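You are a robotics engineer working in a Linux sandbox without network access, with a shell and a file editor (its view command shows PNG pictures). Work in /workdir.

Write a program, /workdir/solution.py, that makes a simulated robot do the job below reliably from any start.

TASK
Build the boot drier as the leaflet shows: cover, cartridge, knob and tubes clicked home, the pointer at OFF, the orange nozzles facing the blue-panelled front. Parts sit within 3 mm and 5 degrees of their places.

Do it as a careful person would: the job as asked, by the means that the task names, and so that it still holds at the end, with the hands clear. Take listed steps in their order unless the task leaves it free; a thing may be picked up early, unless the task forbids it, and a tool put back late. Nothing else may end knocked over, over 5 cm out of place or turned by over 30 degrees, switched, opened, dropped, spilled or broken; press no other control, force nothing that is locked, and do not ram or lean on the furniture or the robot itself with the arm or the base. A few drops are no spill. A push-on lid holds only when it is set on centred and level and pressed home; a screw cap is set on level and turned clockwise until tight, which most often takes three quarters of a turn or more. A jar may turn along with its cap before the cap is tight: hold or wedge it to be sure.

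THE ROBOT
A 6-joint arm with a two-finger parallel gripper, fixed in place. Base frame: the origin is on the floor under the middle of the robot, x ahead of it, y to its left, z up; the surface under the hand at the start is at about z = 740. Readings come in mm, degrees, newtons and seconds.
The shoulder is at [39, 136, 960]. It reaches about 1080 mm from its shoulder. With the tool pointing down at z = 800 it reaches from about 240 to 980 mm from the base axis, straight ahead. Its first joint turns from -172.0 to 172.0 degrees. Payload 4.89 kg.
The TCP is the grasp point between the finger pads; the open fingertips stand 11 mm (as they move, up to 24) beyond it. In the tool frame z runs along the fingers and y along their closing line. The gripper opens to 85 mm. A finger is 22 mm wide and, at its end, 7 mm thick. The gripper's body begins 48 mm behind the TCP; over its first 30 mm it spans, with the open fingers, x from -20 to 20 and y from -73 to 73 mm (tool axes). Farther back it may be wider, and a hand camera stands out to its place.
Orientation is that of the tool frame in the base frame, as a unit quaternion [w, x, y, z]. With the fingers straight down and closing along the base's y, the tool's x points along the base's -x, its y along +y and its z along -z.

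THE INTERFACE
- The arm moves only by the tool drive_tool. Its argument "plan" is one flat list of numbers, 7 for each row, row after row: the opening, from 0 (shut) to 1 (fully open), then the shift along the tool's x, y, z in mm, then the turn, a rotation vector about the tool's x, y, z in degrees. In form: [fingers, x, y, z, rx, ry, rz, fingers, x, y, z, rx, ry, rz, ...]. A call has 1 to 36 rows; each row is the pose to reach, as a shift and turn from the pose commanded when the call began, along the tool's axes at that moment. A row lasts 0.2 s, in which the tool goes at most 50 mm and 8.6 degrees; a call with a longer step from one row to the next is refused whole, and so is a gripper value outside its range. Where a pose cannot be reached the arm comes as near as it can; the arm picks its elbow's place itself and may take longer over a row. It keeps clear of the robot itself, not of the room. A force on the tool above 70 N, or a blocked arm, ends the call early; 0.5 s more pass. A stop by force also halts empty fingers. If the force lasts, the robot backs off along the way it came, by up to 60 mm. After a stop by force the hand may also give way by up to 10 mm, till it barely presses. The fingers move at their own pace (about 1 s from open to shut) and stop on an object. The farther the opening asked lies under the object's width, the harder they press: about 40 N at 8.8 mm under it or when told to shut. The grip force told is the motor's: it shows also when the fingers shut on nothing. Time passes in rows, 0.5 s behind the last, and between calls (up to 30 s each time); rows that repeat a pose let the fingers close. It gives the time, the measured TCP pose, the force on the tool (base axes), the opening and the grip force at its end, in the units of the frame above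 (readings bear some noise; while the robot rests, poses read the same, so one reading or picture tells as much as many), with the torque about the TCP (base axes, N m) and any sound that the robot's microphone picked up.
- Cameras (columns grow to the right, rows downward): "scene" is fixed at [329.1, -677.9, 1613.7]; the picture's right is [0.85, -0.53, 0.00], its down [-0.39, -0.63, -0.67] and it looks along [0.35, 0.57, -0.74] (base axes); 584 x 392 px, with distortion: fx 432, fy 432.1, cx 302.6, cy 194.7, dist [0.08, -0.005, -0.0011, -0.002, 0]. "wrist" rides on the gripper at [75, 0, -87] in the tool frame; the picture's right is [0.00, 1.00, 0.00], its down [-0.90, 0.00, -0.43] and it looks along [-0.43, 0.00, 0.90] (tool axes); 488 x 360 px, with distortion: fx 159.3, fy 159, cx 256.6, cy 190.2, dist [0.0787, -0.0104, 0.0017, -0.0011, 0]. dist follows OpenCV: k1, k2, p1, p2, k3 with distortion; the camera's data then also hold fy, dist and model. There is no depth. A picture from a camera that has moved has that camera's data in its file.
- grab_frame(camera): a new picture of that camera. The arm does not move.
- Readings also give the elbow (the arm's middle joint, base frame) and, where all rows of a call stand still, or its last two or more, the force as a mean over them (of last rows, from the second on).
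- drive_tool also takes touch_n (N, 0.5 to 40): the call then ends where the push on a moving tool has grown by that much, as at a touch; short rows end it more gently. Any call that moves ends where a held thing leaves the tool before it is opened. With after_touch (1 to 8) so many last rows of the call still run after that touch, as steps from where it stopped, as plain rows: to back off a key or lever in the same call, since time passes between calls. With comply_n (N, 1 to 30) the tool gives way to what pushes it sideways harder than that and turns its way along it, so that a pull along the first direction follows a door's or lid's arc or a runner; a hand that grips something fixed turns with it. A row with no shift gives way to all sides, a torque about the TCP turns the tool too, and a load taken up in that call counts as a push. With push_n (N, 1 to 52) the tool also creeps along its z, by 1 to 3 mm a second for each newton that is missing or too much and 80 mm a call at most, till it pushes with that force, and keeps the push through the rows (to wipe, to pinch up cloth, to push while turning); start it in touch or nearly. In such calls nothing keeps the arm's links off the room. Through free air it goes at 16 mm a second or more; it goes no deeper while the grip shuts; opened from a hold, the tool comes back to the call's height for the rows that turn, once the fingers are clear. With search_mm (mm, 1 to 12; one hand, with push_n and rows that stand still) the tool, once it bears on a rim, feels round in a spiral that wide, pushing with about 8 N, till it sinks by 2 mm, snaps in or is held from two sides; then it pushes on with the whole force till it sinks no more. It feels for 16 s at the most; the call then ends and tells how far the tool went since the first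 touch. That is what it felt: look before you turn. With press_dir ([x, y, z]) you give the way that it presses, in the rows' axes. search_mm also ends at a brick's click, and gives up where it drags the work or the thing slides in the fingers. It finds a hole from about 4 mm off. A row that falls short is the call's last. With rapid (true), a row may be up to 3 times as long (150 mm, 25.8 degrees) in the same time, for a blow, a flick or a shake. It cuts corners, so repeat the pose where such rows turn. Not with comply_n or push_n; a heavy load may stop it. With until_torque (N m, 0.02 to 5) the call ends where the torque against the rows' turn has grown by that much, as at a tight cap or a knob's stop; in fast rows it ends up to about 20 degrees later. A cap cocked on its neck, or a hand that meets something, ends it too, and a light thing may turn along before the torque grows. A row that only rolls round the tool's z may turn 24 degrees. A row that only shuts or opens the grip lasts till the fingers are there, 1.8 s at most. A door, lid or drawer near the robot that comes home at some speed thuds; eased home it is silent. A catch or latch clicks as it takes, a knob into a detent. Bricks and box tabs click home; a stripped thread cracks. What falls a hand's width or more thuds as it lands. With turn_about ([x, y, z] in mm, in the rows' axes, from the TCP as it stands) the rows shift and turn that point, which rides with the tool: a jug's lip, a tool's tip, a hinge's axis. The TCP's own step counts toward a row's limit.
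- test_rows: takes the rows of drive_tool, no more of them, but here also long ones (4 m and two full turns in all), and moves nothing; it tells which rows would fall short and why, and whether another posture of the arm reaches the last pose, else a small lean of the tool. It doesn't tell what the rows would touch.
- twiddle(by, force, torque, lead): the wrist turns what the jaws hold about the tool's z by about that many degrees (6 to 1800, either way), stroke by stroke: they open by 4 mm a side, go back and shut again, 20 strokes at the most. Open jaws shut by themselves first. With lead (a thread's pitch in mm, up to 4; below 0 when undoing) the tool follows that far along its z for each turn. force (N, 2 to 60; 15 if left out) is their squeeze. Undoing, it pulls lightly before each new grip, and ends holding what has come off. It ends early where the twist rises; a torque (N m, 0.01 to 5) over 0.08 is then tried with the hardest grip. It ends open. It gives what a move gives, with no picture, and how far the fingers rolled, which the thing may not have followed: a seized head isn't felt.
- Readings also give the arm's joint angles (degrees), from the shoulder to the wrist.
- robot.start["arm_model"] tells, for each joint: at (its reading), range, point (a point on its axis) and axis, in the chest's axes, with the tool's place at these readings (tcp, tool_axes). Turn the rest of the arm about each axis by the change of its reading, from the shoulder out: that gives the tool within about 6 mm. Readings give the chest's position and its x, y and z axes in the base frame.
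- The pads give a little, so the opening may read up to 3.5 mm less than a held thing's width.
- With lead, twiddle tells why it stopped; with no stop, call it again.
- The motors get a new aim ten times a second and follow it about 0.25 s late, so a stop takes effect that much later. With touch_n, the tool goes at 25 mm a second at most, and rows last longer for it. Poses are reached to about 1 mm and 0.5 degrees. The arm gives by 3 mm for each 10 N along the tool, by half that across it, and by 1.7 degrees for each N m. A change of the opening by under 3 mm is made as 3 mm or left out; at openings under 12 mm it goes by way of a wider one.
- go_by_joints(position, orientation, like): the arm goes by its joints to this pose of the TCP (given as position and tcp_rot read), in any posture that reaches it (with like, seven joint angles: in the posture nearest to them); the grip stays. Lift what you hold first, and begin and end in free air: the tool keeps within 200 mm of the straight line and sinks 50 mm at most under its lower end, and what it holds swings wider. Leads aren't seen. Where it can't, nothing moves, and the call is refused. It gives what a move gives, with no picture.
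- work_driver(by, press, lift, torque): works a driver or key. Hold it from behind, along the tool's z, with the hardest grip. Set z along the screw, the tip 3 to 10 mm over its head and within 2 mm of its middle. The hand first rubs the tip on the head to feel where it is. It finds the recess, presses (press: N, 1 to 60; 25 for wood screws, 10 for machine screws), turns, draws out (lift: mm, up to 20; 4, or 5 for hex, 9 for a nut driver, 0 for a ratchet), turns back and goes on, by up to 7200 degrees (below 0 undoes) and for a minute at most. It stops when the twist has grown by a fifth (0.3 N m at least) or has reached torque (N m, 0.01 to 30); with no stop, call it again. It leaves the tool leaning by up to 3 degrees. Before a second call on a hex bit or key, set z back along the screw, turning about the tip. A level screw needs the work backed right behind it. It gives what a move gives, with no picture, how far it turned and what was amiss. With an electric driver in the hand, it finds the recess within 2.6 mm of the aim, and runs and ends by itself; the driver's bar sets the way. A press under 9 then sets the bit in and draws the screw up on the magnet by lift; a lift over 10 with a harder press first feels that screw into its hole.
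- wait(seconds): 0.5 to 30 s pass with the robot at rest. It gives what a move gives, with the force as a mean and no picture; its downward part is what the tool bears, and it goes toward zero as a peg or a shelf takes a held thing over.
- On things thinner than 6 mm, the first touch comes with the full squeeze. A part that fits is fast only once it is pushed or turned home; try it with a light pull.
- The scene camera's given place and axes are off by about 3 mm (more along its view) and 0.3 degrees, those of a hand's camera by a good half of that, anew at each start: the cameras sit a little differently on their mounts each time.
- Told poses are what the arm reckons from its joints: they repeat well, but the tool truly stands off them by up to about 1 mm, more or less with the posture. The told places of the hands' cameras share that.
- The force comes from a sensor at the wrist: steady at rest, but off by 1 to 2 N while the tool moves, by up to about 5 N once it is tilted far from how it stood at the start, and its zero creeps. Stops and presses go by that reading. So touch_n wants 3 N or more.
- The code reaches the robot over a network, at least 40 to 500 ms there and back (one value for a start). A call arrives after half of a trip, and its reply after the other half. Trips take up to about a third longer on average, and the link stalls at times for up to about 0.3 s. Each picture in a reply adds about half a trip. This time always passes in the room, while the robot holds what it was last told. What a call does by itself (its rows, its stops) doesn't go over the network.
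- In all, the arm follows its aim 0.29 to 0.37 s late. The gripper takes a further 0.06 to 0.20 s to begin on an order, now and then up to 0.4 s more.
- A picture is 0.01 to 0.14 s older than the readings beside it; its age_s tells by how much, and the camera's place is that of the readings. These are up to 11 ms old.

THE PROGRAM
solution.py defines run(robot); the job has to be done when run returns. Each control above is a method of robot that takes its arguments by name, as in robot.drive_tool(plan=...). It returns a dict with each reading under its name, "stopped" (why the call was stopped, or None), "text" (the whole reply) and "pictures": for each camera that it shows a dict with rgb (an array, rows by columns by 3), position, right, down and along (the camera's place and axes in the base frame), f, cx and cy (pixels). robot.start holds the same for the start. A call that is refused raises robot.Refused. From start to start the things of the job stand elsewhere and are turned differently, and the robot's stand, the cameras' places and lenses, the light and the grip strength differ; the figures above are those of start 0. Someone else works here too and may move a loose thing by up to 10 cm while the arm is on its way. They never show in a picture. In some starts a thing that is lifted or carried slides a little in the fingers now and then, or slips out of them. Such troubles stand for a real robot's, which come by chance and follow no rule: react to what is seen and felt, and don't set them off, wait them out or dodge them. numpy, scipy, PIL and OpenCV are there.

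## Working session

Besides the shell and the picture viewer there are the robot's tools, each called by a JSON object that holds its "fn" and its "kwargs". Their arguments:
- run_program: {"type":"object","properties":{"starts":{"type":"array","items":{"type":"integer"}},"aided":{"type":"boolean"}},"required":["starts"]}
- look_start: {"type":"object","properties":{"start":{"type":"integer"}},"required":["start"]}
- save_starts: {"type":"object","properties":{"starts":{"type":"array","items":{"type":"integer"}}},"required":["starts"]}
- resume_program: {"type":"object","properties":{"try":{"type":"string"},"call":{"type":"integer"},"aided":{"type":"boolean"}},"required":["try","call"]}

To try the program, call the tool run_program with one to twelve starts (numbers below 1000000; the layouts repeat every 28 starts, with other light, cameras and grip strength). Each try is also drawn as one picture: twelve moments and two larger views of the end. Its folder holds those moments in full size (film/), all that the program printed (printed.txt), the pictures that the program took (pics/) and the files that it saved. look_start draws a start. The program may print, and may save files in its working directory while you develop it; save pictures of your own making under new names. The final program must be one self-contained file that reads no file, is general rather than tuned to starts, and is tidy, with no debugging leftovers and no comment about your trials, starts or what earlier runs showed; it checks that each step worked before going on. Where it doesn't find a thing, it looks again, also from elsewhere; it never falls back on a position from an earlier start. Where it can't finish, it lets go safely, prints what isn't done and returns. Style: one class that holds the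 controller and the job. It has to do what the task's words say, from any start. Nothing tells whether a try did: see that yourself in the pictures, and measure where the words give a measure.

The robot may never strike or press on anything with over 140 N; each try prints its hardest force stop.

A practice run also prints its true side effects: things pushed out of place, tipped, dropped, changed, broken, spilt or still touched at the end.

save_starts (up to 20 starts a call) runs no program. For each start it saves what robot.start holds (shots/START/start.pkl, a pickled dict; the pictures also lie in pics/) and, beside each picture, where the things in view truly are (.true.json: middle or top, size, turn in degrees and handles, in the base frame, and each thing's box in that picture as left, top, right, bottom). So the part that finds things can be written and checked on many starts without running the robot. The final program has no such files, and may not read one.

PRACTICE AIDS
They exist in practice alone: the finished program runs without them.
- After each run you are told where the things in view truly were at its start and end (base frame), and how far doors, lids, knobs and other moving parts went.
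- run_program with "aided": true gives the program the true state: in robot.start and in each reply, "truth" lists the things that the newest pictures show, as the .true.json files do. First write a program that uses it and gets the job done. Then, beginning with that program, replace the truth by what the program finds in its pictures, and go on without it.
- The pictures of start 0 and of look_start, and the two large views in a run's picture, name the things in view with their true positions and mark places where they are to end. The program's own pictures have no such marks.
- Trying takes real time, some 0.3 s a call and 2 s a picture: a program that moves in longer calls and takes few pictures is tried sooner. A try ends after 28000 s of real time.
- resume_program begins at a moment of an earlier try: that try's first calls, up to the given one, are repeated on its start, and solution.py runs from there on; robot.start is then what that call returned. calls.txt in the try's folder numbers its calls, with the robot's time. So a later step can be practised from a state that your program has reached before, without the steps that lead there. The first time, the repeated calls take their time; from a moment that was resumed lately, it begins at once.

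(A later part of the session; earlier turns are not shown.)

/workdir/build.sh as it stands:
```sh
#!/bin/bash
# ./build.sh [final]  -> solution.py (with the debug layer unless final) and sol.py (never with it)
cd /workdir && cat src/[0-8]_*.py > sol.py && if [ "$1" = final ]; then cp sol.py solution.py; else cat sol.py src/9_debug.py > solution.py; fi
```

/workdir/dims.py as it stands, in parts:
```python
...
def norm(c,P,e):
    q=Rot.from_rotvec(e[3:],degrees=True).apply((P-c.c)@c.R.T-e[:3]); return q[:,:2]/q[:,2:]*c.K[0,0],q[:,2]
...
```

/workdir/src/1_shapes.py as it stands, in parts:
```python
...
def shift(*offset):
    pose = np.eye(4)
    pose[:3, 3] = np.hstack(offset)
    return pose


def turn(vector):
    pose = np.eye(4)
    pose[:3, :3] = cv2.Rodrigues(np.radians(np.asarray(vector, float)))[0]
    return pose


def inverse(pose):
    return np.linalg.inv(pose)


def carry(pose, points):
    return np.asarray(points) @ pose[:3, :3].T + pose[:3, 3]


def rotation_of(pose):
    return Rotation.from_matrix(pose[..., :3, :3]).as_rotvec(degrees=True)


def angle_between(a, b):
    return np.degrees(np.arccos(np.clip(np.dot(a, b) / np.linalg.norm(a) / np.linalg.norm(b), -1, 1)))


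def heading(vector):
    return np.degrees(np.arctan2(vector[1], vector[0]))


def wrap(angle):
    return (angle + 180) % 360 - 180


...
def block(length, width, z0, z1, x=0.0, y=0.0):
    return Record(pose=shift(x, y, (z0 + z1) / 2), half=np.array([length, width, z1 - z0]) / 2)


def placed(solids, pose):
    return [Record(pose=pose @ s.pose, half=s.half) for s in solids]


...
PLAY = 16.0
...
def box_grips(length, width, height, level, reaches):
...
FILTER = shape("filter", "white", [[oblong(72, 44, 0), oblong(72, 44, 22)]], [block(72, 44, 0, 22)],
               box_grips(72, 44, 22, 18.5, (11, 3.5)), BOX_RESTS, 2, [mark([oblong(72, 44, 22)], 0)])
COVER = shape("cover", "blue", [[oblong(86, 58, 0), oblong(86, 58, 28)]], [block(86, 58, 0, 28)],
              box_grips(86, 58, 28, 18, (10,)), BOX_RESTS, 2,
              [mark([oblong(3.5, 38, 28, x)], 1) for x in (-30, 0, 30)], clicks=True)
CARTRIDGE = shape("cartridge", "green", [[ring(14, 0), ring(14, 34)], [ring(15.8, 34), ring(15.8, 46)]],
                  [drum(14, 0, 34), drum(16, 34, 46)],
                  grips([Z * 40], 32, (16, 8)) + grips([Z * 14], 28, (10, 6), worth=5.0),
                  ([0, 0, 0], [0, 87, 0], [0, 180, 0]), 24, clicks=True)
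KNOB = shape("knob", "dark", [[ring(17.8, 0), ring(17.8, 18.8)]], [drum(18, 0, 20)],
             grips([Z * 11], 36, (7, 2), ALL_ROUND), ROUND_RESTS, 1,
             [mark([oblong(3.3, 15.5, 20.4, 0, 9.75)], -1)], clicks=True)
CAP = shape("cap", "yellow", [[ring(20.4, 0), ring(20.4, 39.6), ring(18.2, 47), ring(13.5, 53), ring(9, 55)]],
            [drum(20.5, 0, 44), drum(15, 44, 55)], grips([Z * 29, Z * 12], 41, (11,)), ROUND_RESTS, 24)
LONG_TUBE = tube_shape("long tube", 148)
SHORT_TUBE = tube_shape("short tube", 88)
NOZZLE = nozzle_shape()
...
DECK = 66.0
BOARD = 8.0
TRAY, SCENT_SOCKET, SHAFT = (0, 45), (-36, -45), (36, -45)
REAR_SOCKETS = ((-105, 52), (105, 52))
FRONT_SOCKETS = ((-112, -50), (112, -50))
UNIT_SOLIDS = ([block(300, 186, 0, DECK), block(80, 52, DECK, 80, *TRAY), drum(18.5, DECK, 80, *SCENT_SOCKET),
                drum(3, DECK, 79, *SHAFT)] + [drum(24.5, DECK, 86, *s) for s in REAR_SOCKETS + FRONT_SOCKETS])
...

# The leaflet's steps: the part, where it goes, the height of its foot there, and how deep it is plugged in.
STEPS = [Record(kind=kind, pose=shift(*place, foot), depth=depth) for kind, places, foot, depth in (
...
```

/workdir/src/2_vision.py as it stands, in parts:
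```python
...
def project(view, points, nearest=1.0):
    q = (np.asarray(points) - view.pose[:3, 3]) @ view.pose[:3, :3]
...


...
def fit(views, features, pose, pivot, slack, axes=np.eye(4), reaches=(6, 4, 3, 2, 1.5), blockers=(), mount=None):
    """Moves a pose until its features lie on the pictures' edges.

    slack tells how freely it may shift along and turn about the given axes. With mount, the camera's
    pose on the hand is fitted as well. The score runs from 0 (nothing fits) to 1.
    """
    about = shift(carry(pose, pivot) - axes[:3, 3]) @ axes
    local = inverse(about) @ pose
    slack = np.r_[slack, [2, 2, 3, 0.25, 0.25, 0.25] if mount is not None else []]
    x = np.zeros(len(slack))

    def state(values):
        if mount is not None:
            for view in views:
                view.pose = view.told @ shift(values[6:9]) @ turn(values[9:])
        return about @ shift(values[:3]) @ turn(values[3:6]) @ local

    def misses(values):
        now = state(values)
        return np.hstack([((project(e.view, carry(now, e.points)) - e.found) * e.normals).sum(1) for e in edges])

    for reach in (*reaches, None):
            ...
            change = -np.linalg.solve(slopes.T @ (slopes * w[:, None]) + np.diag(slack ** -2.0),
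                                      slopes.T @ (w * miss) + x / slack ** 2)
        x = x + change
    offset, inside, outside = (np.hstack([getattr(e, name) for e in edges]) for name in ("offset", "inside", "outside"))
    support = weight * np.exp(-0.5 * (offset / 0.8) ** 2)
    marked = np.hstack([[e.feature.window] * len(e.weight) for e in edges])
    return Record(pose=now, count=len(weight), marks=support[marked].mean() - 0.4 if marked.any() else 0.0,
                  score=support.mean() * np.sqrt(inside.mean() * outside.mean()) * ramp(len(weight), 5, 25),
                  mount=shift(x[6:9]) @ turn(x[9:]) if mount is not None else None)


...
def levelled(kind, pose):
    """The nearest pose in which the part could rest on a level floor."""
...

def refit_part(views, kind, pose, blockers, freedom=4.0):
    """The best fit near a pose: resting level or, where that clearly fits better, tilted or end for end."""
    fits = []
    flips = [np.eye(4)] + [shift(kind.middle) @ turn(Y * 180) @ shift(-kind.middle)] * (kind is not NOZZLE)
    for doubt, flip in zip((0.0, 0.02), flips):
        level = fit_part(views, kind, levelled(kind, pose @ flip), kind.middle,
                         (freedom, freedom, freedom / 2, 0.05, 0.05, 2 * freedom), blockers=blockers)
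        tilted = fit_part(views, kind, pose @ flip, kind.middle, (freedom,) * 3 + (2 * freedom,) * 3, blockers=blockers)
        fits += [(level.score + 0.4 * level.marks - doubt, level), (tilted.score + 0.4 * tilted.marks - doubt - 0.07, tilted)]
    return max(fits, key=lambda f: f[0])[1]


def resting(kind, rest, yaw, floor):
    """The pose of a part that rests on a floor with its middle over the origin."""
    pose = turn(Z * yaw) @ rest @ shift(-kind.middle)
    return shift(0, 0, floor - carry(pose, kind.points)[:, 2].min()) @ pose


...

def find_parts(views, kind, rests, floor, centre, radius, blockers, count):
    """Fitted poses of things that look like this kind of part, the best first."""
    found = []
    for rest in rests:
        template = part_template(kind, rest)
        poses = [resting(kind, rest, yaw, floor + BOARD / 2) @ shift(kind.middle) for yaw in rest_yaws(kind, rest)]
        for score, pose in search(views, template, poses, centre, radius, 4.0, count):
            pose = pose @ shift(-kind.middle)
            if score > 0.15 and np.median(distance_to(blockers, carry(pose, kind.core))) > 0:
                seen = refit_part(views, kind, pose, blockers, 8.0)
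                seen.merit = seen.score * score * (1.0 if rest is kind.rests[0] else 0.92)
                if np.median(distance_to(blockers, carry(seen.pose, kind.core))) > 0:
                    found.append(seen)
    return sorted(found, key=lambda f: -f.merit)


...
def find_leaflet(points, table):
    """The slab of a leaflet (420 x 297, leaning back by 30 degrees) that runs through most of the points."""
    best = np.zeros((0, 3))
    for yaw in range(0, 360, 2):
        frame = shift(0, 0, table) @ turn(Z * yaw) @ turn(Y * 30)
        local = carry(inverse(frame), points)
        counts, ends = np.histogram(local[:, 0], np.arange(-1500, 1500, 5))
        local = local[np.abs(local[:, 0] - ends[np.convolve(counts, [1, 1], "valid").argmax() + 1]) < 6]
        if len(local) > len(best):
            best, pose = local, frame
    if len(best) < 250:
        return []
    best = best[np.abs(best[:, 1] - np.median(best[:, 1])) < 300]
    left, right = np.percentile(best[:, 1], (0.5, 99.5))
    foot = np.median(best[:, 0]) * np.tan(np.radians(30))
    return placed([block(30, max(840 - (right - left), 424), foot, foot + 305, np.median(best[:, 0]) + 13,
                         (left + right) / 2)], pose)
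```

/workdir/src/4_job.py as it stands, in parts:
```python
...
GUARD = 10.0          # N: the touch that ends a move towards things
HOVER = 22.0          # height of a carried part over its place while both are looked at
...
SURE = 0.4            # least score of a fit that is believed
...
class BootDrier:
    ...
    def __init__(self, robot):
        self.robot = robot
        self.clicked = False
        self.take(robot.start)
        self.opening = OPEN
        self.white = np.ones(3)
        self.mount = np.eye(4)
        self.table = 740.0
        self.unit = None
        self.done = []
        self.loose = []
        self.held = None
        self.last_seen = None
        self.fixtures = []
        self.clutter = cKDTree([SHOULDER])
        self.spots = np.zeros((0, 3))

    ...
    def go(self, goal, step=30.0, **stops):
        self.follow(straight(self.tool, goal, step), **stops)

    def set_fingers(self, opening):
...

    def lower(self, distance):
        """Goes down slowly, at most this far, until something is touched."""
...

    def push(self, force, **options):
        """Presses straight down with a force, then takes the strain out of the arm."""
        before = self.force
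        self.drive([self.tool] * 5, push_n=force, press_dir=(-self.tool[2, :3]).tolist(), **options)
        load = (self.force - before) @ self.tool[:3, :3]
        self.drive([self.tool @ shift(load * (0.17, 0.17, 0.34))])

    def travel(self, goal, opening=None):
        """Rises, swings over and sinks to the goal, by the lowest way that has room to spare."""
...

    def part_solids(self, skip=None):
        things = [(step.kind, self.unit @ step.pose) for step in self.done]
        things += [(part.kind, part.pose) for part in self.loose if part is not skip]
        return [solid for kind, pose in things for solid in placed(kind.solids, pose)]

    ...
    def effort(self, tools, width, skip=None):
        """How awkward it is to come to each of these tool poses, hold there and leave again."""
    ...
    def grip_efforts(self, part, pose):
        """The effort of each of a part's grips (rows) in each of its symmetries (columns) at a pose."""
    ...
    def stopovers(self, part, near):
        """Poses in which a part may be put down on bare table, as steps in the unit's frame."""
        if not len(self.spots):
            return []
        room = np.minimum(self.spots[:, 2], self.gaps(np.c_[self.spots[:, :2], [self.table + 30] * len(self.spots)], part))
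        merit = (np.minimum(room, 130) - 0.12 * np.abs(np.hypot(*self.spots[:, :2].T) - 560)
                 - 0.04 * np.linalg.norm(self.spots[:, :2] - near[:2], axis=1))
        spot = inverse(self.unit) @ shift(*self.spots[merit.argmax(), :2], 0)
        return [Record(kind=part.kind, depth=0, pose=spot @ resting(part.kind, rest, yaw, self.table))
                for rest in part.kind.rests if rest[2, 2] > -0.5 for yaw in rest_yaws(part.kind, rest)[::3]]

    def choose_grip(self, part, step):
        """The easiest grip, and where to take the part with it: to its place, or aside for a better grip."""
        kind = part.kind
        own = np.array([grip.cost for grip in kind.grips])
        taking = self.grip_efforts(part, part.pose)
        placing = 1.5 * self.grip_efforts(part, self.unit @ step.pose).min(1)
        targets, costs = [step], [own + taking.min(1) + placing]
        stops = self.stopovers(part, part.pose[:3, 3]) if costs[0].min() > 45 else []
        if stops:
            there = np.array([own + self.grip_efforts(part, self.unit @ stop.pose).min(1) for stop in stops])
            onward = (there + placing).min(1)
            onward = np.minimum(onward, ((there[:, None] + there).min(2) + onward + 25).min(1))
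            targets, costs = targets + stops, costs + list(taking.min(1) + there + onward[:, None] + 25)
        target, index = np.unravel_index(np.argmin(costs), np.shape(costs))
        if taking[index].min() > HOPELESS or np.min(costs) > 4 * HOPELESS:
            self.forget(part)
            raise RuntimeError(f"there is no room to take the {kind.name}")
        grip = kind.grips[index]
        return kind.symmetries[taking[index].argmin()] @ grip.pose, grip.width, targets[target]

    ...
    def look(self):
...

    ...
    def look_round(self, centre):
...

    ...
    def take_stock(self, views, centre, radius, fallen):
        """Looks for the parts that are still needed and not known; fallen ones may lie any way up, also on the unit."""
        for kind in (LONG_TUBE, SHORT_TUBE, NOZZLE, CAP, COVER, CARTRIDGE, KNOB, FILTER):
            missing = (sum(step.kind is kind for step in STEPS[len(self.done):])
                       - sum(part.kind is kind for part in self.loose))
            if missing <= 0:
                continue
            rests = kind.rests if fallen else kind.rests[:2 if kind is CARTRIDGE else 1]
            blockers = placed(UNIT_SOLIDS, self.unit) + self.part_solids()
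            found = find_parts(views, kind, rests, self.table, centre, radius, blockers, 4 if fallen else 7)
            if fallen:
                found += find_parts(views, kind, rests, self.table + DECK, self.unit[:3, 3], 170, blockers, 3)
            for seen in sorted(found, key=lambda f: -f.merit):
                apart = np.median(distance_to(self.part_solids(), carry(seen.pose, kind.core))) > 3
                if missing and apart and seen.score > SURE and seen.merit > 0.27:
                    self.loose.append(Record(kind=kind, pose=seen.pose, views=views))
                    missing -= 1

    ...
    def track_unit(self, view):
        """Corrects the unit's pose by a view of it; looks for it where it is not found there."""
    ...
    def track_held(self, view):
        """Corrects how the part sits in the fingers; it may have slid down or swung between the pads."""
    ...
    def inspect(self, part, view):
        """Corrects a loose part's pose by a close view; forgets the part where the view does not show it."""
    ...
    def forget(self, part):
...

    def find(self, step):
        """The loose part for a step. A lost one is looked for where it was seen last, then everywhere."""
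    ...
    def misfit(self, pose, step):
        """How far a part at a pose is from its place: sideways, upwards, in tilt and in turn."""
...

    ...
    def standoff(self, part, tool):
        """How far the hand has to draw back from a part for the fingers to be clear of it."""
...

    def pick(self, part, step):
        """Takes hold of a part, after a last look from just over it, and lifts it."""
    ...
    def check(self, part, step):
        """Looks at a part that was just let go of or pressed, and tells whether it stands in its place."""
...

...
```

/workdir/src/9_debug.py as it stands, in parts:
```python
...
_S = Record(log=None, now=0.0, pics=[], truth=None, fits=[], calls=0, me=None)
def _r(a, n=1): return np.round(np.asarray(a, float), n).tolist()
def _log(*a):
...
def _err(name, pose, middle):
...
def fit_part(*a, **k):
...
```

```bash
cd /workdir && sed -n 270,530p src/4_job.py && cat src/9_debug.py && cat dev.py
```

```text
    def map_table(self, views):
        """Notes the leaflet, the boards with their pegs, other people's things, and where the table is bare."""
        points = surface_points(views, self.table)
        points = points[distance_to(self.all_solids(), points) > 22]
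        points = points[cKDTree(points).query(points, 12)[0][:, -1] < 20]
        self.fixtures = find_leaflet(points[np.linalg.norm(points - self.unit[:3, 3], axis=1) < 620], self.table)
        points = points[distance_to(self.fixtures, points) > 15]
        self.fixtures += placed([drum(130, 0, 1050)], shift(SHOULDER[0], 0, 0))
        self.fixtures += [solid for part in self.loose if part.kind in (LONG_TUBE, SHORT_TUBE, NOZZLE)
                          for solid in placed([drum(14, 0, 16)], part.pose)]
        step, cells = 5.0, 280
        corner = self.unit[:2, 3] - step * cells / 2
        wood = votes(views, "wood", corner, step, cells, self.table + BOARD) > 0.6
        wood = ndimage.binary_closing(ndimage.binary_opening(wood, iterations=2), iterations=8)
        boards = corner + step * np.argwhere(wood.T)
        self.clutter = cKDTree(np.vstack([points, np.c_[boards, np.full(len(boards), self.table + BOARD)]]))
        bare = ndimage.binary_closing(votes(views, "pale", corner, step, cells, self.table) > 0.5) & ~wood
        room = step * ndimage.distance_transform_edt(bare).T[::4, ::4]
        self.spots = np.c_[corner + 4 * step * np.argwhere(room > 50), room[room > 50]]

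    def track_unit(self, view):
        """Corrects the unit's pose by a view of it; looks for it where it is not found there."""
        blockers = self.part_solids()
        if self.held:
            blockers += placed(self.held.kind.solids, self.tool @ self.held.in_hand)
        seen = fit([view], unit_features(self.done), self.unit, Z * DECK, (2, 2, 0.4, 0.03, 0.03, 0.7), self.unit,
                   blockers=blockers)
        if seen.score < SURE:
            self.find_unit_again(self.look_round(self.unit[:3, 3]))
            raise RuntimeError("the blower unit was not where it had been")
        self.unit = seen.pose

    def find_unit_again(self, views):
        seen = find_unit(views, self.done, self.table, self.unit[:3, 3], 170)
        if seen.score > SURE:
            self.unit = seen.pose

    def track_held(self, view):
        """Corrects how the part sits in the fingers; it may have slid down or swung between the pads."""
        part = self.held
        pivot = inverse(part.in_hand)[:3, 3]
        fits = []
        for sag, swing in ((0, 0), (7, 0), (0, 8), (0, -8), (7, 16), (7, -16)):
            pose = shift(0, 0, -sag) @ self.tool @ turn(Y * swing) @ part.in_hand
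            seen = fit_part([view], part.kind, pose, pivot, (2.5, 0.5, 2.5, 0.7, 3, 1.5), axes=self.tool)
            fits.append((seen.score - 0.06 * bool(sag or swing), seen))
        seen = max(fits, key=lambda f: f[0])[1]
        if seen.score > 0.3:
            part.in_hand = inverse(self.tool) @ seen.pose

    def inspect(self, part, view):
        """Corrects a loose part's pose by a close view; forgets the part where the view does not show it."""
        kind, blockers = part.kind, self.part_solids(part)
        pose = refit_part([view] + part.views, kind, part.pose, blockers).pose
        seen = fit_part([view], kind, pose, kind.middle, (2, 2, 0.7, 0.1, 0.1, 2), blockers=blockers, reaches=(3, 2, 1.5))
        if seen.score < SURE:
            self.forget(part)
            raise RuntimeError(f"the {kind.name} is not where it was")
        part.pose, part.views = seen.pose, [view] + part.views[:8]

    def forget(self, part):
        self.last_seen = carry(part.pose, part.kind.middle)
        self.loose = [other for other in self.loose if other is not part]

    def find(self, step):
        """The loose part for a step. A lost one is looked for where it was seen last, then everywhere."""
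        goal = (self.unit @ step.pose)[:3, 3]
        if self.last_seen is not None:
            centre, self.last_seen = self.last_seen, None
            views = self.look_round(centre)
            if np.linalg.norm((centre - self.unit[:3, 3])[:2]) < 250:
                self.find_unit_again(views)
            self.take_stock(views, centre, 220, True)
        if not any(part.kind is step.kind for part in self.loose):
            views = self.sweep(heading(self.unit[:3, 3]) + np.random.uniform(-12, 12))
            self.find_unit_again(views)
            self.take_stock(views, self.unit[:3, 3], 680, True)
        parts = [part for part in self.loose if part.kind is step.kind]
        if not parts:
            raise RuntimeError(f"no {step.kind.name} is to be seen")
        return min(parts, key=lambda part: np.linalg.norm(part.pose[:3, 3] - goal))

    # ------------------------------------------------------------ handling

    def misfit(self, pose, step):
        """How far a part at a pose is from its place: sideways, upwards, in tilt and in turn."""
        local = inverse(self.unit @ step.pose) @ pose
        period = 360 / len(step.kind.symmetries)
        twist = abs(wrap(heading(local[:, 0]) * 360 / period)) * period / 360 if period > 90 else 0.0
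        offset = carry(local, Z * step.depth) - Z * step.depth
        return Record(aside=np.hypot(*offset[:2]), above=offset[2], tilt=angle_between(local[:3, 2], Z), twist=twist)

    def stands_in(self, part, step):
        off = self.misfit(part.pose, step)
        return off.aside < 3.5 and off.above < step.depth - 3 and off.tilt < 8 and off.twist < 4

    def standoff(self, part, tool):
        """How far the hand has to draw back from a part for the fingers to be clear of it."""
        return max(70.0, 45 - carry(inverse(tool) @ part.pose, part.kind.points)[:, 2].min())

    def pick(self, part, step):
        """Takes hold of a part, after a last look from just over it, and lifts it."""
        for _ in range(3):
            grip, width, target = self.choose_grip(part, step)
            planned = part.pose @ grip
            self.travel(planned @ shift(0, 0, -self.standoff(part, planned)), width + PLAY)
            self.inspect(part, self.look())
            change = inverse(planned) @ part.pose @ grip
            if np.linalg.norm(change[:3, 3]) < 8 and np.linalg.norm(rotation_of(change)) < 10:
                break
        else:
            self.forget(part)
            raise RuntimeError(f"the {part.kind.name} is hard to make out")
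        try:
            self.go(part.pose @ grip @ shift(0, 0, -40), 20, touch_n=GUARD)
            self.go(part.pose @ grip, 5, touch_n=GUARD)
        finally:
            self.forget(part)
        self.set_fingers(0)
        if not width - 5 < self.width < width + 3.5:
            self.set_fingers(width + PLAY)
            self.go(self.tool @ shift(0, 0, -70), 15)
            raise RuntimeError(f"the fingers did not close on the {part.kind.name}")
        part.in_hand, part.width, part.target = inverse(grip), self.width, target
        self.held, self.last_seen, self.clicked = part, None, False
        self.go(shift(0, 0, 30) @ self.tool, 8)

    def deliver(self):
        """Takes the part in the hand to its target, lines it up by sight, lowers it in and lets go."""
        part, step = self.held, self.held.target
        choices = self.unit @ step.pose @ part.kind.symmetries @ inverse(part.in_hand)
        spin = part.kind.symmetries[self.effort(choices, part.width).argmin()]

        def tool_for(height):
            return shift(0, 0, step.depth + height) @ self.unit @ step.pose @ spin @ inverse(part.in_hand)

        def off():
            return self.misfit(self.tool @ part.in_hand, step)

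        self.travel(tool_for(HOVER))
        for _ in range(3):
            view = self.look()
            self.track_held(view)
            if step.depth:
                self.track_unit(view)
            if off().aside < 3 and off().tilt < 2.5 or not step.depth:
                break
            self.go(tool_for(HOVER), 5, touch_n=GUARD)
        self.go(tool_for(6), 5, touch_n=GUARD)
        for _ in range(2):
            if off().aside > 0.5 and step.depth:
                self.go(tool_for(5), 5)
        self.lower(step.depth + 12)
        if step.depth:
            self.plug_in(part, step, off)
        self.let_go()

    def plug_in(self, part, step, off):
        """Feels the part into its seat and pushes it as far as the grip allows."""
        if off().above > 3.5:
            self.push(10, search_mm=4)
        if off().above > step.depth - 3 and not self.clicked:
            self.go(shift(0, 0, HOVER) @ self.tool, 8)
            raise RuntimeError(f"the {part.kind.name} did not find its seat")
        if part.kind.clicks and not self.clicked:
            self.push(28, comply_n=4)
        elif off().above > 2:
            self.push(14, comply_n=4)

    def let_go(self):
        part, self.held = self.held, None
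        part.pose, part.views = self.tool @ part.in_hand, []
        self.loose.append(part)
        self.set_fingers(part.width + PLAY)
        self.go(self.tool @ shift(0, 0, -self.standoff(part, self.tool)), 15)

    def press(self, part, step):
        """Presses a part home with the fingertips on its top."""
        kind = part.kind
        choices = self.unit @ step.pose @ kind.presses
        tool = choices[self.effort(choices, kind.press_width, part).argmin()]
        height = max(self.misfit(part.pose, step).above, 0) + 12
        self.travel(shift(0, 0, height) @ tool, kind.press_width)
        self.lower(height + 5)
        self.push(50 if kind.clicks else 15, comply_n=4)
        self.go(self.tool @ shift(0, 0, -45), 15)
        self.set_fingers(60)
        part.views = []

    def check(self, part, step):
        """Looks at a part that was just let go of or pressed, and tells whether it stands in its place."""
        view = self.look()
        if part.target is step:
            self.track_unit(view)
        self.inspect(part, view)
        return self.stands_in(part, step)

    def carry_out(self, step):
        """Does one step of the leaflet, from whatever state the last attempt left."""
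        if not self.held:
            part = self.find(step)
            if not self.stands_in(part, step):
                self.pick(part, step)
        if self.held:
            part = self.held
            self.deliver()
            if not self.check(part, step):
                return False
        for _ in range(3):
            if self.clicked if step.kind.clicks else self.misfit(part.pose, step).above < 2.5:
                break
            part.target = step
            self.press(part, step)
            if not self.check(part, step):
                return False
        self.forget(part)
        self.last_seen, self.clicked = None, False
        return True

    def retire(self):
        """Puts down whatever is still in the hand and raises the hand clear."""
        if self.held:
            stops = self.stopovers(self.held, self.tool[:3, 3])
            if stops:
                efforts = [self.effort(self.unit @ stop.pose @ stop.kind.symmetries @ inverse(self.held.in_hand),
                                       self.held.width).min() for stop in stops]
                self.held.target = stops[int(np.argmin(efforts))]
                self.deliver()
        self.travel(turn(Z * heading(self.tool[:3, 3])) @ hand_down((450, 0, self.table + 400), 0), OPEN)

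    def run(self):
        setbacks = (RuntimeError, self.robot.Refused)
        try:
            self.survey()
            for step in STEPS:
                for _ in range(ATTEMPTS):
                    try:
                        if self.carry_out(step):
                            self.done.append(step)
                            break
                    except setbacks as trouble:
                        print(f"{step.kind.name}: {trouble}")
                else:
                    raise RuntimeError(f"the {step.kind.name} could not be fitted")
        except setbacks as trouble:
            print(f"Stopping: {trouble}")
        try:
            self.retire()
        except setbacks as trouble:
            print(f"Could not clear the hand: {trouble}")
        left = [step.kind.name for step in STEPS[len(self.done):]]
        print(f"Not done: {', '.join(left)}" if left else "The boot drier is built.")


def run(robot):
    BootDrier(robot).run()


# ================================================================ DEBUG (not in the final build)
import pickle as _pickle, time as _time, traceback as _tb
_NAMES = {'blower unit': 'unit', 'orange boot nozzle': 'nozzle', 'yellow glove cap': 'cap', 'air filter': 'filter', 'long tube': 'long tube', 'short tube': 'short tube', 'blue filter cover': 'cover', 'green scent cartridge': 'cartridge', 'timer knob': 'knob'}
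_S = Record(log=None, now=0.0, pics=[], truth=None, fits=[], calls=0, me=None)
def _r(a, n=1): return np.round(np.asarray(a, float), n).tolist()
def _log(*a):
    if _S.log is None: _S.log = open('log.txt', 'w')
    print(f'{_S.now:6.1f} c{_S.calls}', *a, file=_S.log, flush=True)
def _err(name, pose, middle):
    if not _S.truth: return ''
    c = carry(pose, middle); T = [t for t in _S.truth if _NAMES.get(t['name']) == name]
    if not T: return '(no truth)'
    t = min(T, key=lambda t: np.linalg.norm(c - t['centre']))
    return f"err {_r(c - t['centre'])} yaw {wrap(heading(pose[:, 0]) - t['yaw']):.1f} tilt {angle_between(pose[:3, 2], Z):.1f}/{t['tilt']}"
_fit0, _fit_part0 = fit, fit_part
def fit(*a, **k):
    f = _fit0(*a, **k); _S.fits.append(round(f.score, 2)); return f
def fit_part(*a, **k):
    n = len(_S.fits); f = _fit_part0(*a, **k); del _S.fits[n:]; _S.fits.append(round(f.score, 2)); return f
class _Debug(BootDrier):
    def take(s, reply):
        _S.now = reply['time']; _S.calls += reply is not s.robot.start
        if reply.get('truth'): _S.truth = reply['truth']
        if reply.get('heard'): _log('   heard', reply['heard'])
        if reply.get('stopped') and 'as much as was asked' not in reply['stopped']: _log('   stopped', reply['stopped'][:90])
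        return super().take(reply)
    def look(s):
        v = super().look(); v.index = len(_S.pics) + 1
        _S.pics.append(dict(tool=s.tool, width=s.width, white=s.white, mount=s.mount, unit=s.unit, done=len(s.done), truth=_S.truth, time=_S.now,
                            held=s.held and (s.held.kind.name, s.held.in_hand), loose=[(p.kind.name, p.pose) for p in s.loose], fixtures=s.fixtures))
        return v
    def survey(s):
        super().survey()
        _log('survey mount', _r(s.mount[:3, 3]), _r(rotation_of(s.mount), 2), 'table', _r(s.table), 'unit', _r(s.unit[:2, 3]), round(heading(s.unit[:, 0])), 'fixtures', len(s.fixtures), 'spots', len(s.spots))
    def take_stock(s, views, *a):
        old = list(s.loose); super().take_stock(views, *a)
        _log('stock', [(p.kind.name, _r(carry(p.pose, p.kind.middle), 0), round(angle_between(p.pose[:3, 2], Z))) for p in s.loose if not any(p is o for o in old)])
    def choose_grip(s, part, step):
        t = _time.process_time(); g, w, target = super().choose_grip(part, step); T = part.pose @ g
        _log(f'plan {part.kind.name} tcp {_r(g[:3, 3])} w{w} lean {angle_between(T[:3, 2], -Z):.0f} effort {s.effort(T[None], w, part)[0]:.0f} joints {_r(np.degrees(joints_for(T)[0]), 0)}', 'direct' if target is step else 'STOPOVER', f'{_time.process_time() - t:.1f}s')
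        return g, w, target
    def inspect(s, part, view):
        _S.fits.clear(); old = carry(part.pose, part.kind.middle)
        try: super().inspect(part, view)
        finally: _log(f'  inspect p{view.index}', part.kind.name, _r(_S.fits, 2), 'moved', _r(carry(part.pose, part.kind.middle) - old), _err(part.kind.name, part.pose, part.kind.middle))
    def track_held(s, view):
        _S.fits.clear(); p = s.held; old = p.in_hand; super().track_held(view); d = p.in_hand @ inverse(old)
        _log(f'  held p{view.index}', _r(_S.fits, 2), 'w', s.width, 'change', _r(d[:3, 3]), _r(rotation_of(d)), _err(p.kind.name, s.tool @ p.in_hand, p.kind.middle))
    def track_unit(s, view):
        _S.fits.clear(); old = s.unit
        try: super().track_unit(view)
        finally: _log(f'  unit p{view.index}', _r(_S.fits[:1], 2), 'moved', _r((s.unit - old)[:3, 3]), _r(wrap(heading(s.unit[:, 0]) - heading(old[:, 0])), 2), _err('unit', s.unit, Z * 43))
    def _off(s):
        if not s.held: return f'z {s.tool[2, 3]:.1f}'
        o = s.misfit(s.tool @ s.held.in_hand, s.held.target); return f'aside {o.aside:.1f} above {o.above:.1f} tilt {o.tilt:.1f} twist {o.twist:.1f} lean {angle_between(s.tool[:3, 2], -Z):.0f}'
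    def lower(s, d):
        a = s._off(); super().lower(d); _log('  lower', a, '->', s._off(), _r(s.force))
    def push(s, f, **k):
        super().push(f, **k); _log('  push', f, list(k), s._off(), _r(s.force), 'w', s.width)
    def check(s, part, step):
        ok = super().check(part, step); o = s.misfit(part.pose, step)
        _log('  check', ok, {k: round(float(v), 1) for k, v in vars(o).items()}, 'clicked' if s.clicked else ''); return ok
    def carry_out(s, step):
        _log('STEP', len(s.done), step.kind.name)
        try: return super().carry_out(step)
        except Exception as e:
            _log('TROUBLE', e); raise
class _Robot:
    def __init__(s, r): s.r = r
    def __getattr__(s, k): return getattr(s.r, k)
    def grab_frame(s, **k):
        o = s.r.grab_frame(**k); _S.calls += 1
        if o.get('truth'): _S.truth = o['truth']
        return o
def run(robot):
    me = _Debug(_Robot(robot))
    try: me.run()
    except Exception: _log(_tb.format_exc()); print(_tb.format_exc()[-600:])
    _log('END', len(me.done))
    _pickle.dump(_S.pics, open('pics.pkl', 'wb'))
import glob, json, pickle, numpy as np, cv2
def truth(n):
    T={}
    for c in ['scene','wrist']:
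        for t in json.load(open(f'/workdir/shots/{n%28}/pics/000_{c}.true.json'))['things']:
            T[(t['name'],tuple(t['centre']))]=t
    return list(T.values())
NAMES={'blower unit':'unit','orange boot nozzle':'nozzle','yellow glove cap':'cap','air filter':'filter','long tube':'long tube','short tube':'short tube','blue filter cover':'cover','green scent cartridge':'cartridge','timer knob':'knob'}
def pic(f):
    d=json.load(open(f[:-4]+'.json')); d['rgb']=cv2.imread(f)[...,::-1].copy(); return d
def pics(run,cam='wrist'):
    return [pic(f) for f in sorted(glob.glob(f'/workdir/runs/{run}/pics/*_{cam}.png'))]
def tool_of(p):
    import sol
    CAM=np.eye(4); CAM[:3,:3]=np.array([[0,1,0],[-0.9024,0,-0.4309],[-0.4309,0,0.9024]]).T; CAM[:3,3]=75,0,-87
    return sol.make_view(p,np.ones(3)).told@np.linalg.inv(CAM)
def views_of(P,white=None,opening=85,mount=np.eye(4)):
    import sol
    white=sol.neutral_colour([p['rgb']+2. for p in P]) if white is None else white
    return [sol.make_view(p,white,mount,tool_of(p),opening) for p in P]
def show(v,items=(),k=1,mask=True):
    import sol
    I=np.clip(sol.picture_map(v,'rgb')[...,::-1]*190,0,255).astype(np.uint8)
    if mask: I[...,2]=np.where(v.free>0,I[...,2],np.minimum(I[...,2].astype(int)+60,255))
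    I=cv2.resize(I,None,fx=k,fy=k,interpolation=cv2.INTER_CUBIC)
    for feats,pose in items:
        for f in feats:
            pts,_=sol.contour(v,f,pose)
            for u in (sol.project(v,sol.carry(pose,pts))+.5)*k-.5: cv2.circle(I,tuple(np.round(u).clip(-1e4,1e4).astype(int)),0 if k<3 else 1,(255,0,255),-1)
    return I
def load_run(run):
    """list of records (index 1..) with view and the state at each look"""
    import sol
    L=pickle.load(open(f'/workdir/runs/{run}/pics.pkl','rb')); F=sorted(glob.glob(f'/workdir/runs/{run}/pics/*_wrist.png'))
    K={k.name:k for k in (sol.FILTER,sol.COVER,sol.CARTRIDGE,sol.KNOB,sol.CAP,sol.LONG_TUBE,sol.SHORT_TUBE,sol.NOZZLE)}
    white=L[-1]['white']; mount=L[-1]['mount']
    def get(i):
        d=sol.Record(**L[i-1]); d.view=sol.make_view(pic(F[i]),white,mount,d.tool,np.clip(d.width,0,85))
        d.loose=[sol.Record(kind=K[n],pose=p,views=[]) for n,p in d.loose]
        if d.held: d.held=sol.Record(kind=K[d.held[0]],in_hand=d.held[1])
        d.things=[(p.kind.features,p.pose) for p in d.loose]+([(d.held.kind.features,d.tool@d.held.in_hand)] if d.held else [])
        if d.unit is not None: d.things.append((sol.unit_features(sol.STEPS[:d.done]),d.unit))
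        return d
    return get
def crop(v,items,point,half=60,k=3):
    import sol
    I=show(v,items,k,False); c=(sol.project(v,np.array(point,float))+.5)*k-.5
    return cv2.getRectSubPix(I,(2*half*k,2*half*k),(float(c[0]),float(c[1])))
def true_of(d,name):
    return [t for t in d.truth if NAMES.get(t['name'])==name]
```

```bash
cd /workdir && python3 - <<'EOF'
import re
p='src/2_vision.py'; s=open(p).read()
s=s.replace('''    slack tells how freely it may shift along and turn about the given axes. With mount, the camera's
    pose on the hand is fitted as well. The score runs from 0 (nothing fits) to 1.
    """''','''    slack tells how freely it may shift along and turn about the given axes. Blur makes outlines and
    patches look a little larger or smaller than they are, so that is fitted too; with mount, so is the
    camera's pose on the hand. The score runs from 0 (nothing fits) to 1.
    """''')
s=s.replace('''    slack = np.r_[slack, [2, 2, 3, 0.25, 0.25, 0.25] if mount is not None else []]''','''    slack = np.r_[slack, [2, 2, 3, 0.25, 0.25, 0.25] if mount is not None else [], 0.35, 0.35]''')
s=s.replace("turn(values[9:])","turn(values[9:12])").replace("turn(x[9:])","turn(x[9:12])")
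s=s.replace('''        return np.hstack([((project(e.view, carry(now, e.points)) - e.found) * e.normals).sum(1) for e in edges])''','''        return np.hstack([((project(e.view, carry(now, e.points)) - e.found) * e.normals).sum(1)
                          + values[-1 - e.feature.window] for e in edges])''')
old=s[s.index('def refit_part'):s.index('def resting')]
new='''def foot(kind, pose):
    return carry(pose, kind.points)[:, 2].min()


def refit_part(views, kind, pose, floors, blockers, freedom=4.0):
    """The best fit near a pose: resting on one of the floors or, where that clearly fits better, tilted or end for end."""
    fits = []
    flips = [np.eye(4)] + [shift(kind.middle) @ turn(Y * 180) @ shift(-kind.middle)] * (kind is not NOZZLE)
    for doubt, flip in zip((0.0, 0.03), flips):
        tilted = fit_part(views, kind, pose @ flip, kind.middle, (freedom,) * 3 + (2 * freedom,) * 3, blockers=blockers)
        fits.append((tilted, doubt + 0.07))
        level = levelled(kind, pose @ flip)
        for floor in floors:
            if abs(floor - foot(kind, level)) < 12:
                fits.append((fit_part(views, kind, shift(0, 0, floor - foot(kind, level)) @ level, kind.middle,
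                                      (freedom, freedom, 0.1, 0.05, 0.05, 2 * freedom), blockers=blockers), doubt))
    return max(fits, key=lambda f: f[0].score + 0.4 * f[0].marks - f[1])[0]


'''
s=s.replace(old,new)
s=s.replace('''    return shift(0, 0, floor - carry(pose, kind.points)[:, 2].min()) @ pose''','''    return shift(0, 0, floor - foot(kind, pose)) @ pose''')
s=s.replace('''def find_parts(views, kind, rests, floor, centre, radius, blockers, count):''','''def find_parts(views, kind, rests, floors, centre, radius, blockers, count):''')
s=s.replace('''resting(kind, rest, yaw, floor + BOARD / 2)''','''resting(kind, rest, yaw, np.mean(floors))''')
s=s.replace('''refit_part(views, kind, pose, blockers, 8.0)''','''refit_part(views, kind, pose, floors, blockers, 8.0)''')
s=s.replace('''    foot = np.median(best[:, 0]) * np.tan(np.radians(30))
    return placed([block(30, max(840 - (right - left), 424), foot, foot + 305,''','''    base = np.median(best[:, 0]) * np.tan(np.radians(30))
    return placed([block(30, max(840 - (right - left), 424), base, base + 305,''')
open(p,'w').write(s)

p='src/1_shapes.py'; s=open(p).read()
s=s.replace("box_grips(72, 44, 22, 18.5, (11, 3.5))","box_grips(72, 44, 22, 14, (8, 4))")
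old=s[s.index("# The leaflet's steps"):]
new='''# The leaflet's steps: the part, where it goes, the height of its foot there, how deep it is plugged in,
# and how far it is left to slide down by itself because its seat has no room for the fingers.
STEPS = [Record(kind=kind, pose=shift(*place, level), depth=depth, slide=slide) for kind, places, level, depth, slide in (
    (FILTER, [TRAY], DECK, 14, 9), (COVER, [TRAY], DECK, 14, 0), (CARTRIDGE, [SCENT_SOCKET], DECK, 14, 0),
    (KNOB, [SHAFT], DECK, 14, 0), (LONG_TUBE, REAR_SOCKETS, DECK, 20, 0), (NOZZLE, REAR_SOCKETS, DECK + 130, 18, 0),
    (SHORT_TUBE, FRONT_SOCKETS, DECK, 20, 0), (CAP, FRONT_SOCKETS, DECK + 70, 18, 0)) for place in places]
'''
s=s.replace(old,new)
open(p,'w').write(s)

p='src/4_job.py'; s=open(p).read()
s=s.replace("load * (0.17, 0.17, 0.34)","load * (0.19, 0.19, 0.39)")
s=s.replace("Record(kind=part.kind, depth=0, pose=spot","Record(kind=part.kind, depth=0, slide=0, pose=spot")
s=s.replace("placing = 1.5 * self.grip_efforts(part, self.unit @ step.pose).min(1)","placing = 1.5 * self.grip_efforts(part, self.unit @ step.pose @ shift(0, 0, step.slide + 1)).min(1)")
s=s.replace("found = find_parts(views, kind, rests, self.table, centre,","found = find_parts(views, kind, rests, self.floors()[:2], centre,")
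s=s.replace("found += find_parts(views, kind, rests, self.table + DECK, self.unit","found += find_parts(views, kind, rests, self.floors()[2:], self.unit")
s=s.replace('''    def part_solids(self, skip=None):''','''    def floors(self):
        return self.table + np.array([0, BOARD, DECK])

    def part_solids(self, skip=None):''')
s=s.replace("(2.5, 0.5, 2.5, 0.7, 3, 1.5), axes=self.tool)","(1.2, 0.3, 3, 0.5, 3, 2), axes=self.tool)")
s=s.replace('''        kind, blockers = part.kind, self.part_solids(part)
        pose = refit_part([view] + part.views, kind, part.pose, blockers).pose
        seen = fit_part([view], kind, pose, kind.middle, (2, 2, 0.7, 0.1, 0.1, 2), blockers=blockers, reaches=(3, 2, 1.5))''','''        kind, blockers = part.kind, self.part_solids(part) + placed(UNIT_SOLIDS, self.unit)
        pose = refit_part([view] + part.views, kind, part.pose, self.floors(), blockers).pose
        seen = fit_part([view], kind, pose, kind.middle, (2, 2, 0.2, 0.1, 0.1, 3), blockers=blockers, reaches=(4, 3, 2, 1.5))''')
old=s[s.index("    def misfit(self"):s.index("    def standoff")]
new='''    def misfit(self, pose, step):
        """How far a part at a pose is from its place: sideways, upwards, in tilt and in turn."""
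        local = inverse(self.unit @ step.pose) @ pose
        folds = len(step.kind.symmetries)
        offset = carry(local, Z * step.depth) - Z * step.depth
        return Record(aside=np.hypot(*offset[:2]), above=offset[2], tilt=angle_between(local[:3, 2], Z),
                      twist=wrap(heading(local[:, 0]) * folds) / folds if folds <= 2 else 0.0)

    def stands_in(self, part, step):
        off = self.misfit(part.pose, step)
        return off.aside < 3.5 and off.above < step.depth - 2 and off.tilt < 8

'''
s=s.replace(old,new)
old=s[s.index("    def pick(self"):s.index("    def retire")]
new='''    def grasp(self, part, step):
        """Takes hold of a part, after a last look from just over it."""
        for _ in range(3):
            grip, width, target = self.choose_grip(part, step)
            planned = part.pose @ grip
            self.travel(planned @ shift(0, 0, -self.standoff(part, planned)), width + PLAY)
            if part is self.seated:
                self.check_seat(step)
            else:
                self.inspect(part, self.look())
            change = inverse(planned) @ part.pose @ grip
            if np.linalg.norm(change[:3, 3]) < 8 and np.linalg.norm(rotation_of(change)) < 10:
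                break
        else:
            self.forget(part)
            raise RuntimeError(f"the {part.kind.name} is hard to make out")
        try:
            self.go(part.pose @ grip @ shift(0, 0, -40), 20, touch_n=GUARD)
            self.go(part.pose @ grip, 5, touch_n=GUARD)
        finally:
            self.forget(part)
        self.set_fingers(0)
        if not width - 5 < self.width < width + 3.5:
            self.set_fingers(width + PLAY)
            self.go(self.tool @ shift(0, 0, -70), 15)
            raise RuntimeError(f"the fingers did not close on the {part.kind.name}")
        part.in_hand, part.width, part.target = inverse(grip), self.width, target
        self.held, self.last_seen = part, None

    def deliver(self):
        """Takes the part in the hand to its target, lines it up by sight, lowers it in and lets go."""
        part, step = self.held, self.held.target
        choices = self.unit @ step.pose @ shift(0, 0, step.slide + 1) @ part.kind.symmetries @ inverse(part.in_hand)
        spin = part.kind.symmetries[self.effort(choices, part.width).argmin()]

        def tool_for(height):
            return shift(0, 0, step.depth + height) @ self.unit @ step.pose @ spin @ inverse(part.in_hand)

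        def off():
            return self.misfit(self.tool @ part.in_hand, step)

        self.travel(tool_for(HOVER))
        for _ in range(3):
            view = self.look()
            self.track_held(view)
            if step.depth:
                self.track_unit(view)
            if off().aside < 3 and off().tilt < 2.5 and abs(off().twist) < 3 or not step.depth:
                break
            self.go(tool_for(HOVER), 5, touch_n=GUARD)
        self.go(tool_for(6), 5, touch_n=GUARD)
        for _ in range(2):
            if off().aside > 0.5 and step.depth:
                self.go(tool_for(5), 5)
        self.clicked = False
        self.lower(step.depth + 12)
        if step.depth:
            self.plug_in(part, step, off)
        self.let_go(bool(step.depth))
        if not step.depth:
            self.inspect(part, self.look())

    def plug_in(self, part, step, off):
        """Feels the part into its seat and pushes it as far as the grip allows."""
        if off().above > max(3.5, step.slide + 1):
            self.push(10, search_mm=4)
        if off().above > step.depth - 3 and not self.clicked:
            self.go(shift(0, 0, HOVER) @ self.tool, 8)
            raise RuntimeError(f"the {part.kind.name} did not find its seat")
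        if part.kind.clicks and not self.clicked:
            self.push(28, comply_n=4)
        elif off().above > step.slide + 2:
            self.push(14, comply_n=4)

    def let_go(self, seated):
        part, self.held = self.held, None
        part.pose, part.views = self.tool @ part.in_hand, []
        self.loose.append(part)
        self.seated = part if seated else None
        self.set_fingers(part.width + PLAY)
        self.go(self.tool @ shift(0, 0, -self.standoff(part, self.tool)), 15)

    def press(self, step):
        """Presses the seated part home with the fingertips on its top."""
        kind = step.kind
        choices = self.unit @ step.pose @ kind.presses
        tool = choices[self.effort(choices, kind.press_width, self.seated).argmin()]
        height = max(self.misfit(self.seated.pose, step).above, 0) + 12
        self.travel(shift(0, 0, height) @ tool, kind.press_width)
        self.lower(height + 5)
        self.push(50 if kind.clicks else 15, comply_n=4)
        self.go(self.tool @ shift(0, 0, -45), 15)
        self.set_fingers(60)

    def straighten(self, step):
        """Turns the seated part about its axis until it faces the right way."""
        part = self.seated
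        self.grasp(part, step)
        axis = self.unit @ step.pose
        self.go(axis @ turn(-Z * self.misfit(part.pose, step).twist) @ inverse(axis) @ self.tool, 2)
        self.let_go(True)

    def check_seat(self, step):
        """Looks how high the seated part stands in its seat and how it is turned."""
        part, kind, view = self.seated, step.kind, self.look()
        off = self.misfit(part.pose, step)
        self.track_unit(view)
        blockers = self.part_solids(part) + placed(UNIT_SOLIDS, self.unit)
        heights = [0] if self.clicked else [0, max(off.above, 0)]
        fits = [fit_part([view], kind, self.unit @ step.pose @ shift(0, 0, height) @ turn(Z * off.twist), kind.middle,
                         (0.4, 0.4, 0.3 if self.clicked else 3, 0.7, 0.7, 6), blockers=blockers) for height in heights]
        seen = max(fits, key=lambda f: f.score)
        if seen.score > SURE or not self.clicked:
            part.pose = seen.pose
        if not self.clicked and not (seen.score > SURE and self.stands_in(part, step)):
            self.forget(part)
            raise RuntimeError(f"the {kind.name} does not stand in its seat")

    def carry_out(self, step):
        """Works on one step of the leaflet, from whatever state the last attempt left; tells whether it is done."""
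        if not self.held and not self.seated:
            part = self.find(step)
            self.clicked = False
            if self.stands_in(part, step):
                self.seated = part
                self.look_round(part.pose[:3, 3])
            else:
                self.grasp(part, step)
                self.go(shift(0, 0, 30) @ self.tool, 8)
        if self.held:
            self.deliver()
        for _ in range(5 * bool(self.seated)):
            self.check_seat(step)
            off = self.misfit(self.seated.pose, step)
            if abs(off.twist) > 2.5 and len(step.kind.symmetries) == 1:
                self.straighten(step)
            elif not self.clicked if step.kind.clicks else off.above > 2:
                self.press(step)
            else:
                self.forget(self.seated)
                self.last_seen = None
                return True
        return False

'''
s=s.replace(old,new)
s=s.replace('''        self.loose = [other for other in self.loose if other is not part]
''','''        self.loose = [other for other in self.loose if other is not part]
        if part is self.seated:
            self.seated = None
''')
s=s.replace('''        self.held = None
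        self.last_seen''','''        self.held = None
        self.seated = None
        self.last_seen''')
open(p,'w').write(s)

p='src/9_debug.py'; s=open(p).read()
old=s[s.index("    def check(s"):s.index("    def carry_out")]
new='''    def check_seat(s, step):
        _S.fits.clear(); part = s.seated
        try: super().check_seat(step)
        finally:
            o = s.misfit(part.pose, step)
            _log(f'  seat p{len(_S.pics)}', _r(_S.fits[1:], 2), ' '.join(f'{k} {v:.1f}' for k, v in vars(o).items()), 'CLICKED' if s.clicked else '', _err(part.kind.name, part.pose, part.kind.middle))
'''
s=s.replace(old,new)
open(p,'w').write(s)
EOF
./build.sh && cat t6.py t17.py | head -80
```

```text
import time,sys
from sol import *; from dev import *; from mont import mont
K={k.name:k for k in (FILTER,COVER,CARTRIDGE,KNOB,CAP,LONG_TUBE,SHORT_TUBE,NOZZLE)}
for n in map(int,sys.argv[1:]):
    T=truth(n); P=pics(f'010_start{n}')
    V=views_of(P[1:12])
    t=time.time()
    u=find_unit(V[:8],[],740,(550,0),520)
    tu=[x for x in T if x['name']=='blower unit'][0]
    print(n,'unit',u.pose[:2,3]-tu['centre'][:2],wrap(heading(u.pose[:,0])-tu['yaw']) if 'yaw' in tu else tu,round(u.score,2),round(time.time()-t,1))
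    t=time.time()
    u=fit(V,unit_features([]),u.pose,Z*DECK,(5,5,3,.01,.01,3),mount=np.eye(4),reaches=(4,3,2,1.5,1.5),blockers=())
    print('   cal',np.round(u.pose[:3,3]-[*tu['centre'][:2],740],2),round(u.score,2),np.round(u.mount[:3,3],2),np.round(rotation_of(u.mount),2),round(time.time()-t,1))
    B=placed(UNIT_SOLIDS,u.pose)
    for name,k in K.items():
        t=time.time()
        F=find_parts(V[:8],k,k.rests[:2] if k is CARTRIDGE else k.rests[:1],740,u.pose[:2,3],620,B,5)
        tt=[x for x in T if NAMES.get(x['name'])==name]
        s=''
        for f in F[:4]:
            c=carry(f.pose,k.middle); d=min([np.linalg.norm(c-x['centre']) for x in tt] or [999])
            s+=f' | s{f.score:.2f} m{f.merit:.2f} d{d:.0f} t{angle_between(f.pose[:3,2],Z):.0f}'
        print('  ',name,len(tt),s,f'{time.time()-t:.1f}s')
from sol import *; from dev import *; from mont import mont
np.set_printoptions(precision=3,suppress=True,linewidth=150)
g=load_run('013_start18'); out=[]
def spec(v,pose,z):
    x=np.arange(-32,32,.25); pts=np.dstack([*np.meshgrid(x,np.arange(-17,17.1,1)),np.full((35,len(x)),z)])
    I=np.log(sample(picture_map(v,'rgb').astype(np.float32),project(v,carry(pose,pts)))); p=I.mean((0,2)); p-=ndimage.gaussian_filter1d(p,10)
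    per=np.arange(3,6,.05); A=np.abs(np.exp(2j*np.pi*x/per[:,None])@(p*np.hanning(len(x))))/len(x)*4
    M=np.median(I.reshape(-1,3),0)
    print('period',per[A.argmax()].round(2),'amp',A.max().round(4),'median',np.median(A).round(4),'dist',np.linalg.norm(v.pose[:3,3]-pose[:3,3]).round(),'tint',(M[0]-M[1]).round(3),(M[2]-M[1]).round(3),M[1].round(2))
for i in (12,71,72,73,74):
    d=g(i); p=d.tool@d.held.in_hand if d.held else [p for p in d.loose if p.kind is FILTER][0].pose
    print(i,end=' '); spec(d.view,p,22)
P=pics('007_start1'); V=views_of(P[18:31],neutral_colour([p['rgb']+2. for p in P[1:18]]),mount=shift(-2.1,-.7,-.2))
for i in (6,7): spec(V[i],shift(296,-812,740)@turn(Z*111),22)
for run,idx in (('013_start18',(9,10,11,13,14,15,71)),):
  for i in idx:
    d=g(i); U=g(12).unit; pts=carry(U,[(x,y,66) for x in (-140,-70,70,140) for y in (-84,0,84)]); v=d.view
    ok=sample(v.free,project(v,pts))>0; L=np.log(sample(cv2.GaussianBlur(picture_map(v,'rgb').astype(np.float32),(0,0),1.5),project(v,pts[ok])))
    print(i,'unit red',np.percentile(L[:,0]-L[:,1],(10,50,90)),'blue',np.percentile(L[:,2]-L[:,1],(10,50,90)))
for n in (0,12,22,26):
    V=views_of(pics(f'010_start{n}')[1:12]); t=[t for t in truth(n) if t['name']=='blower unit'][0]; U=shift(*t['centre'][:2],740)@turn(Z*t['yaw']); A=[]
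    for v in V:
        pts=carry(U,[(x,y,66) for x in (-140,-70,70,140) for y in (-84,0,84)]); ok=sample(v.free,project(v,pts))>0
        if ok.any(): A.append(np.log(sample(cv2.GaussianBlur(picture_map(v,'rgb').astype(np.float32),(0,0),1.5),project(v,pts[ok]))))
    L=np.vstack(A); print(n,'unit red',np.percentile(L[:,0]-L[:,1],(10,50,90)),'blue',np.percentile(L[:,2]-L[:,1],(10,50,90)))
```

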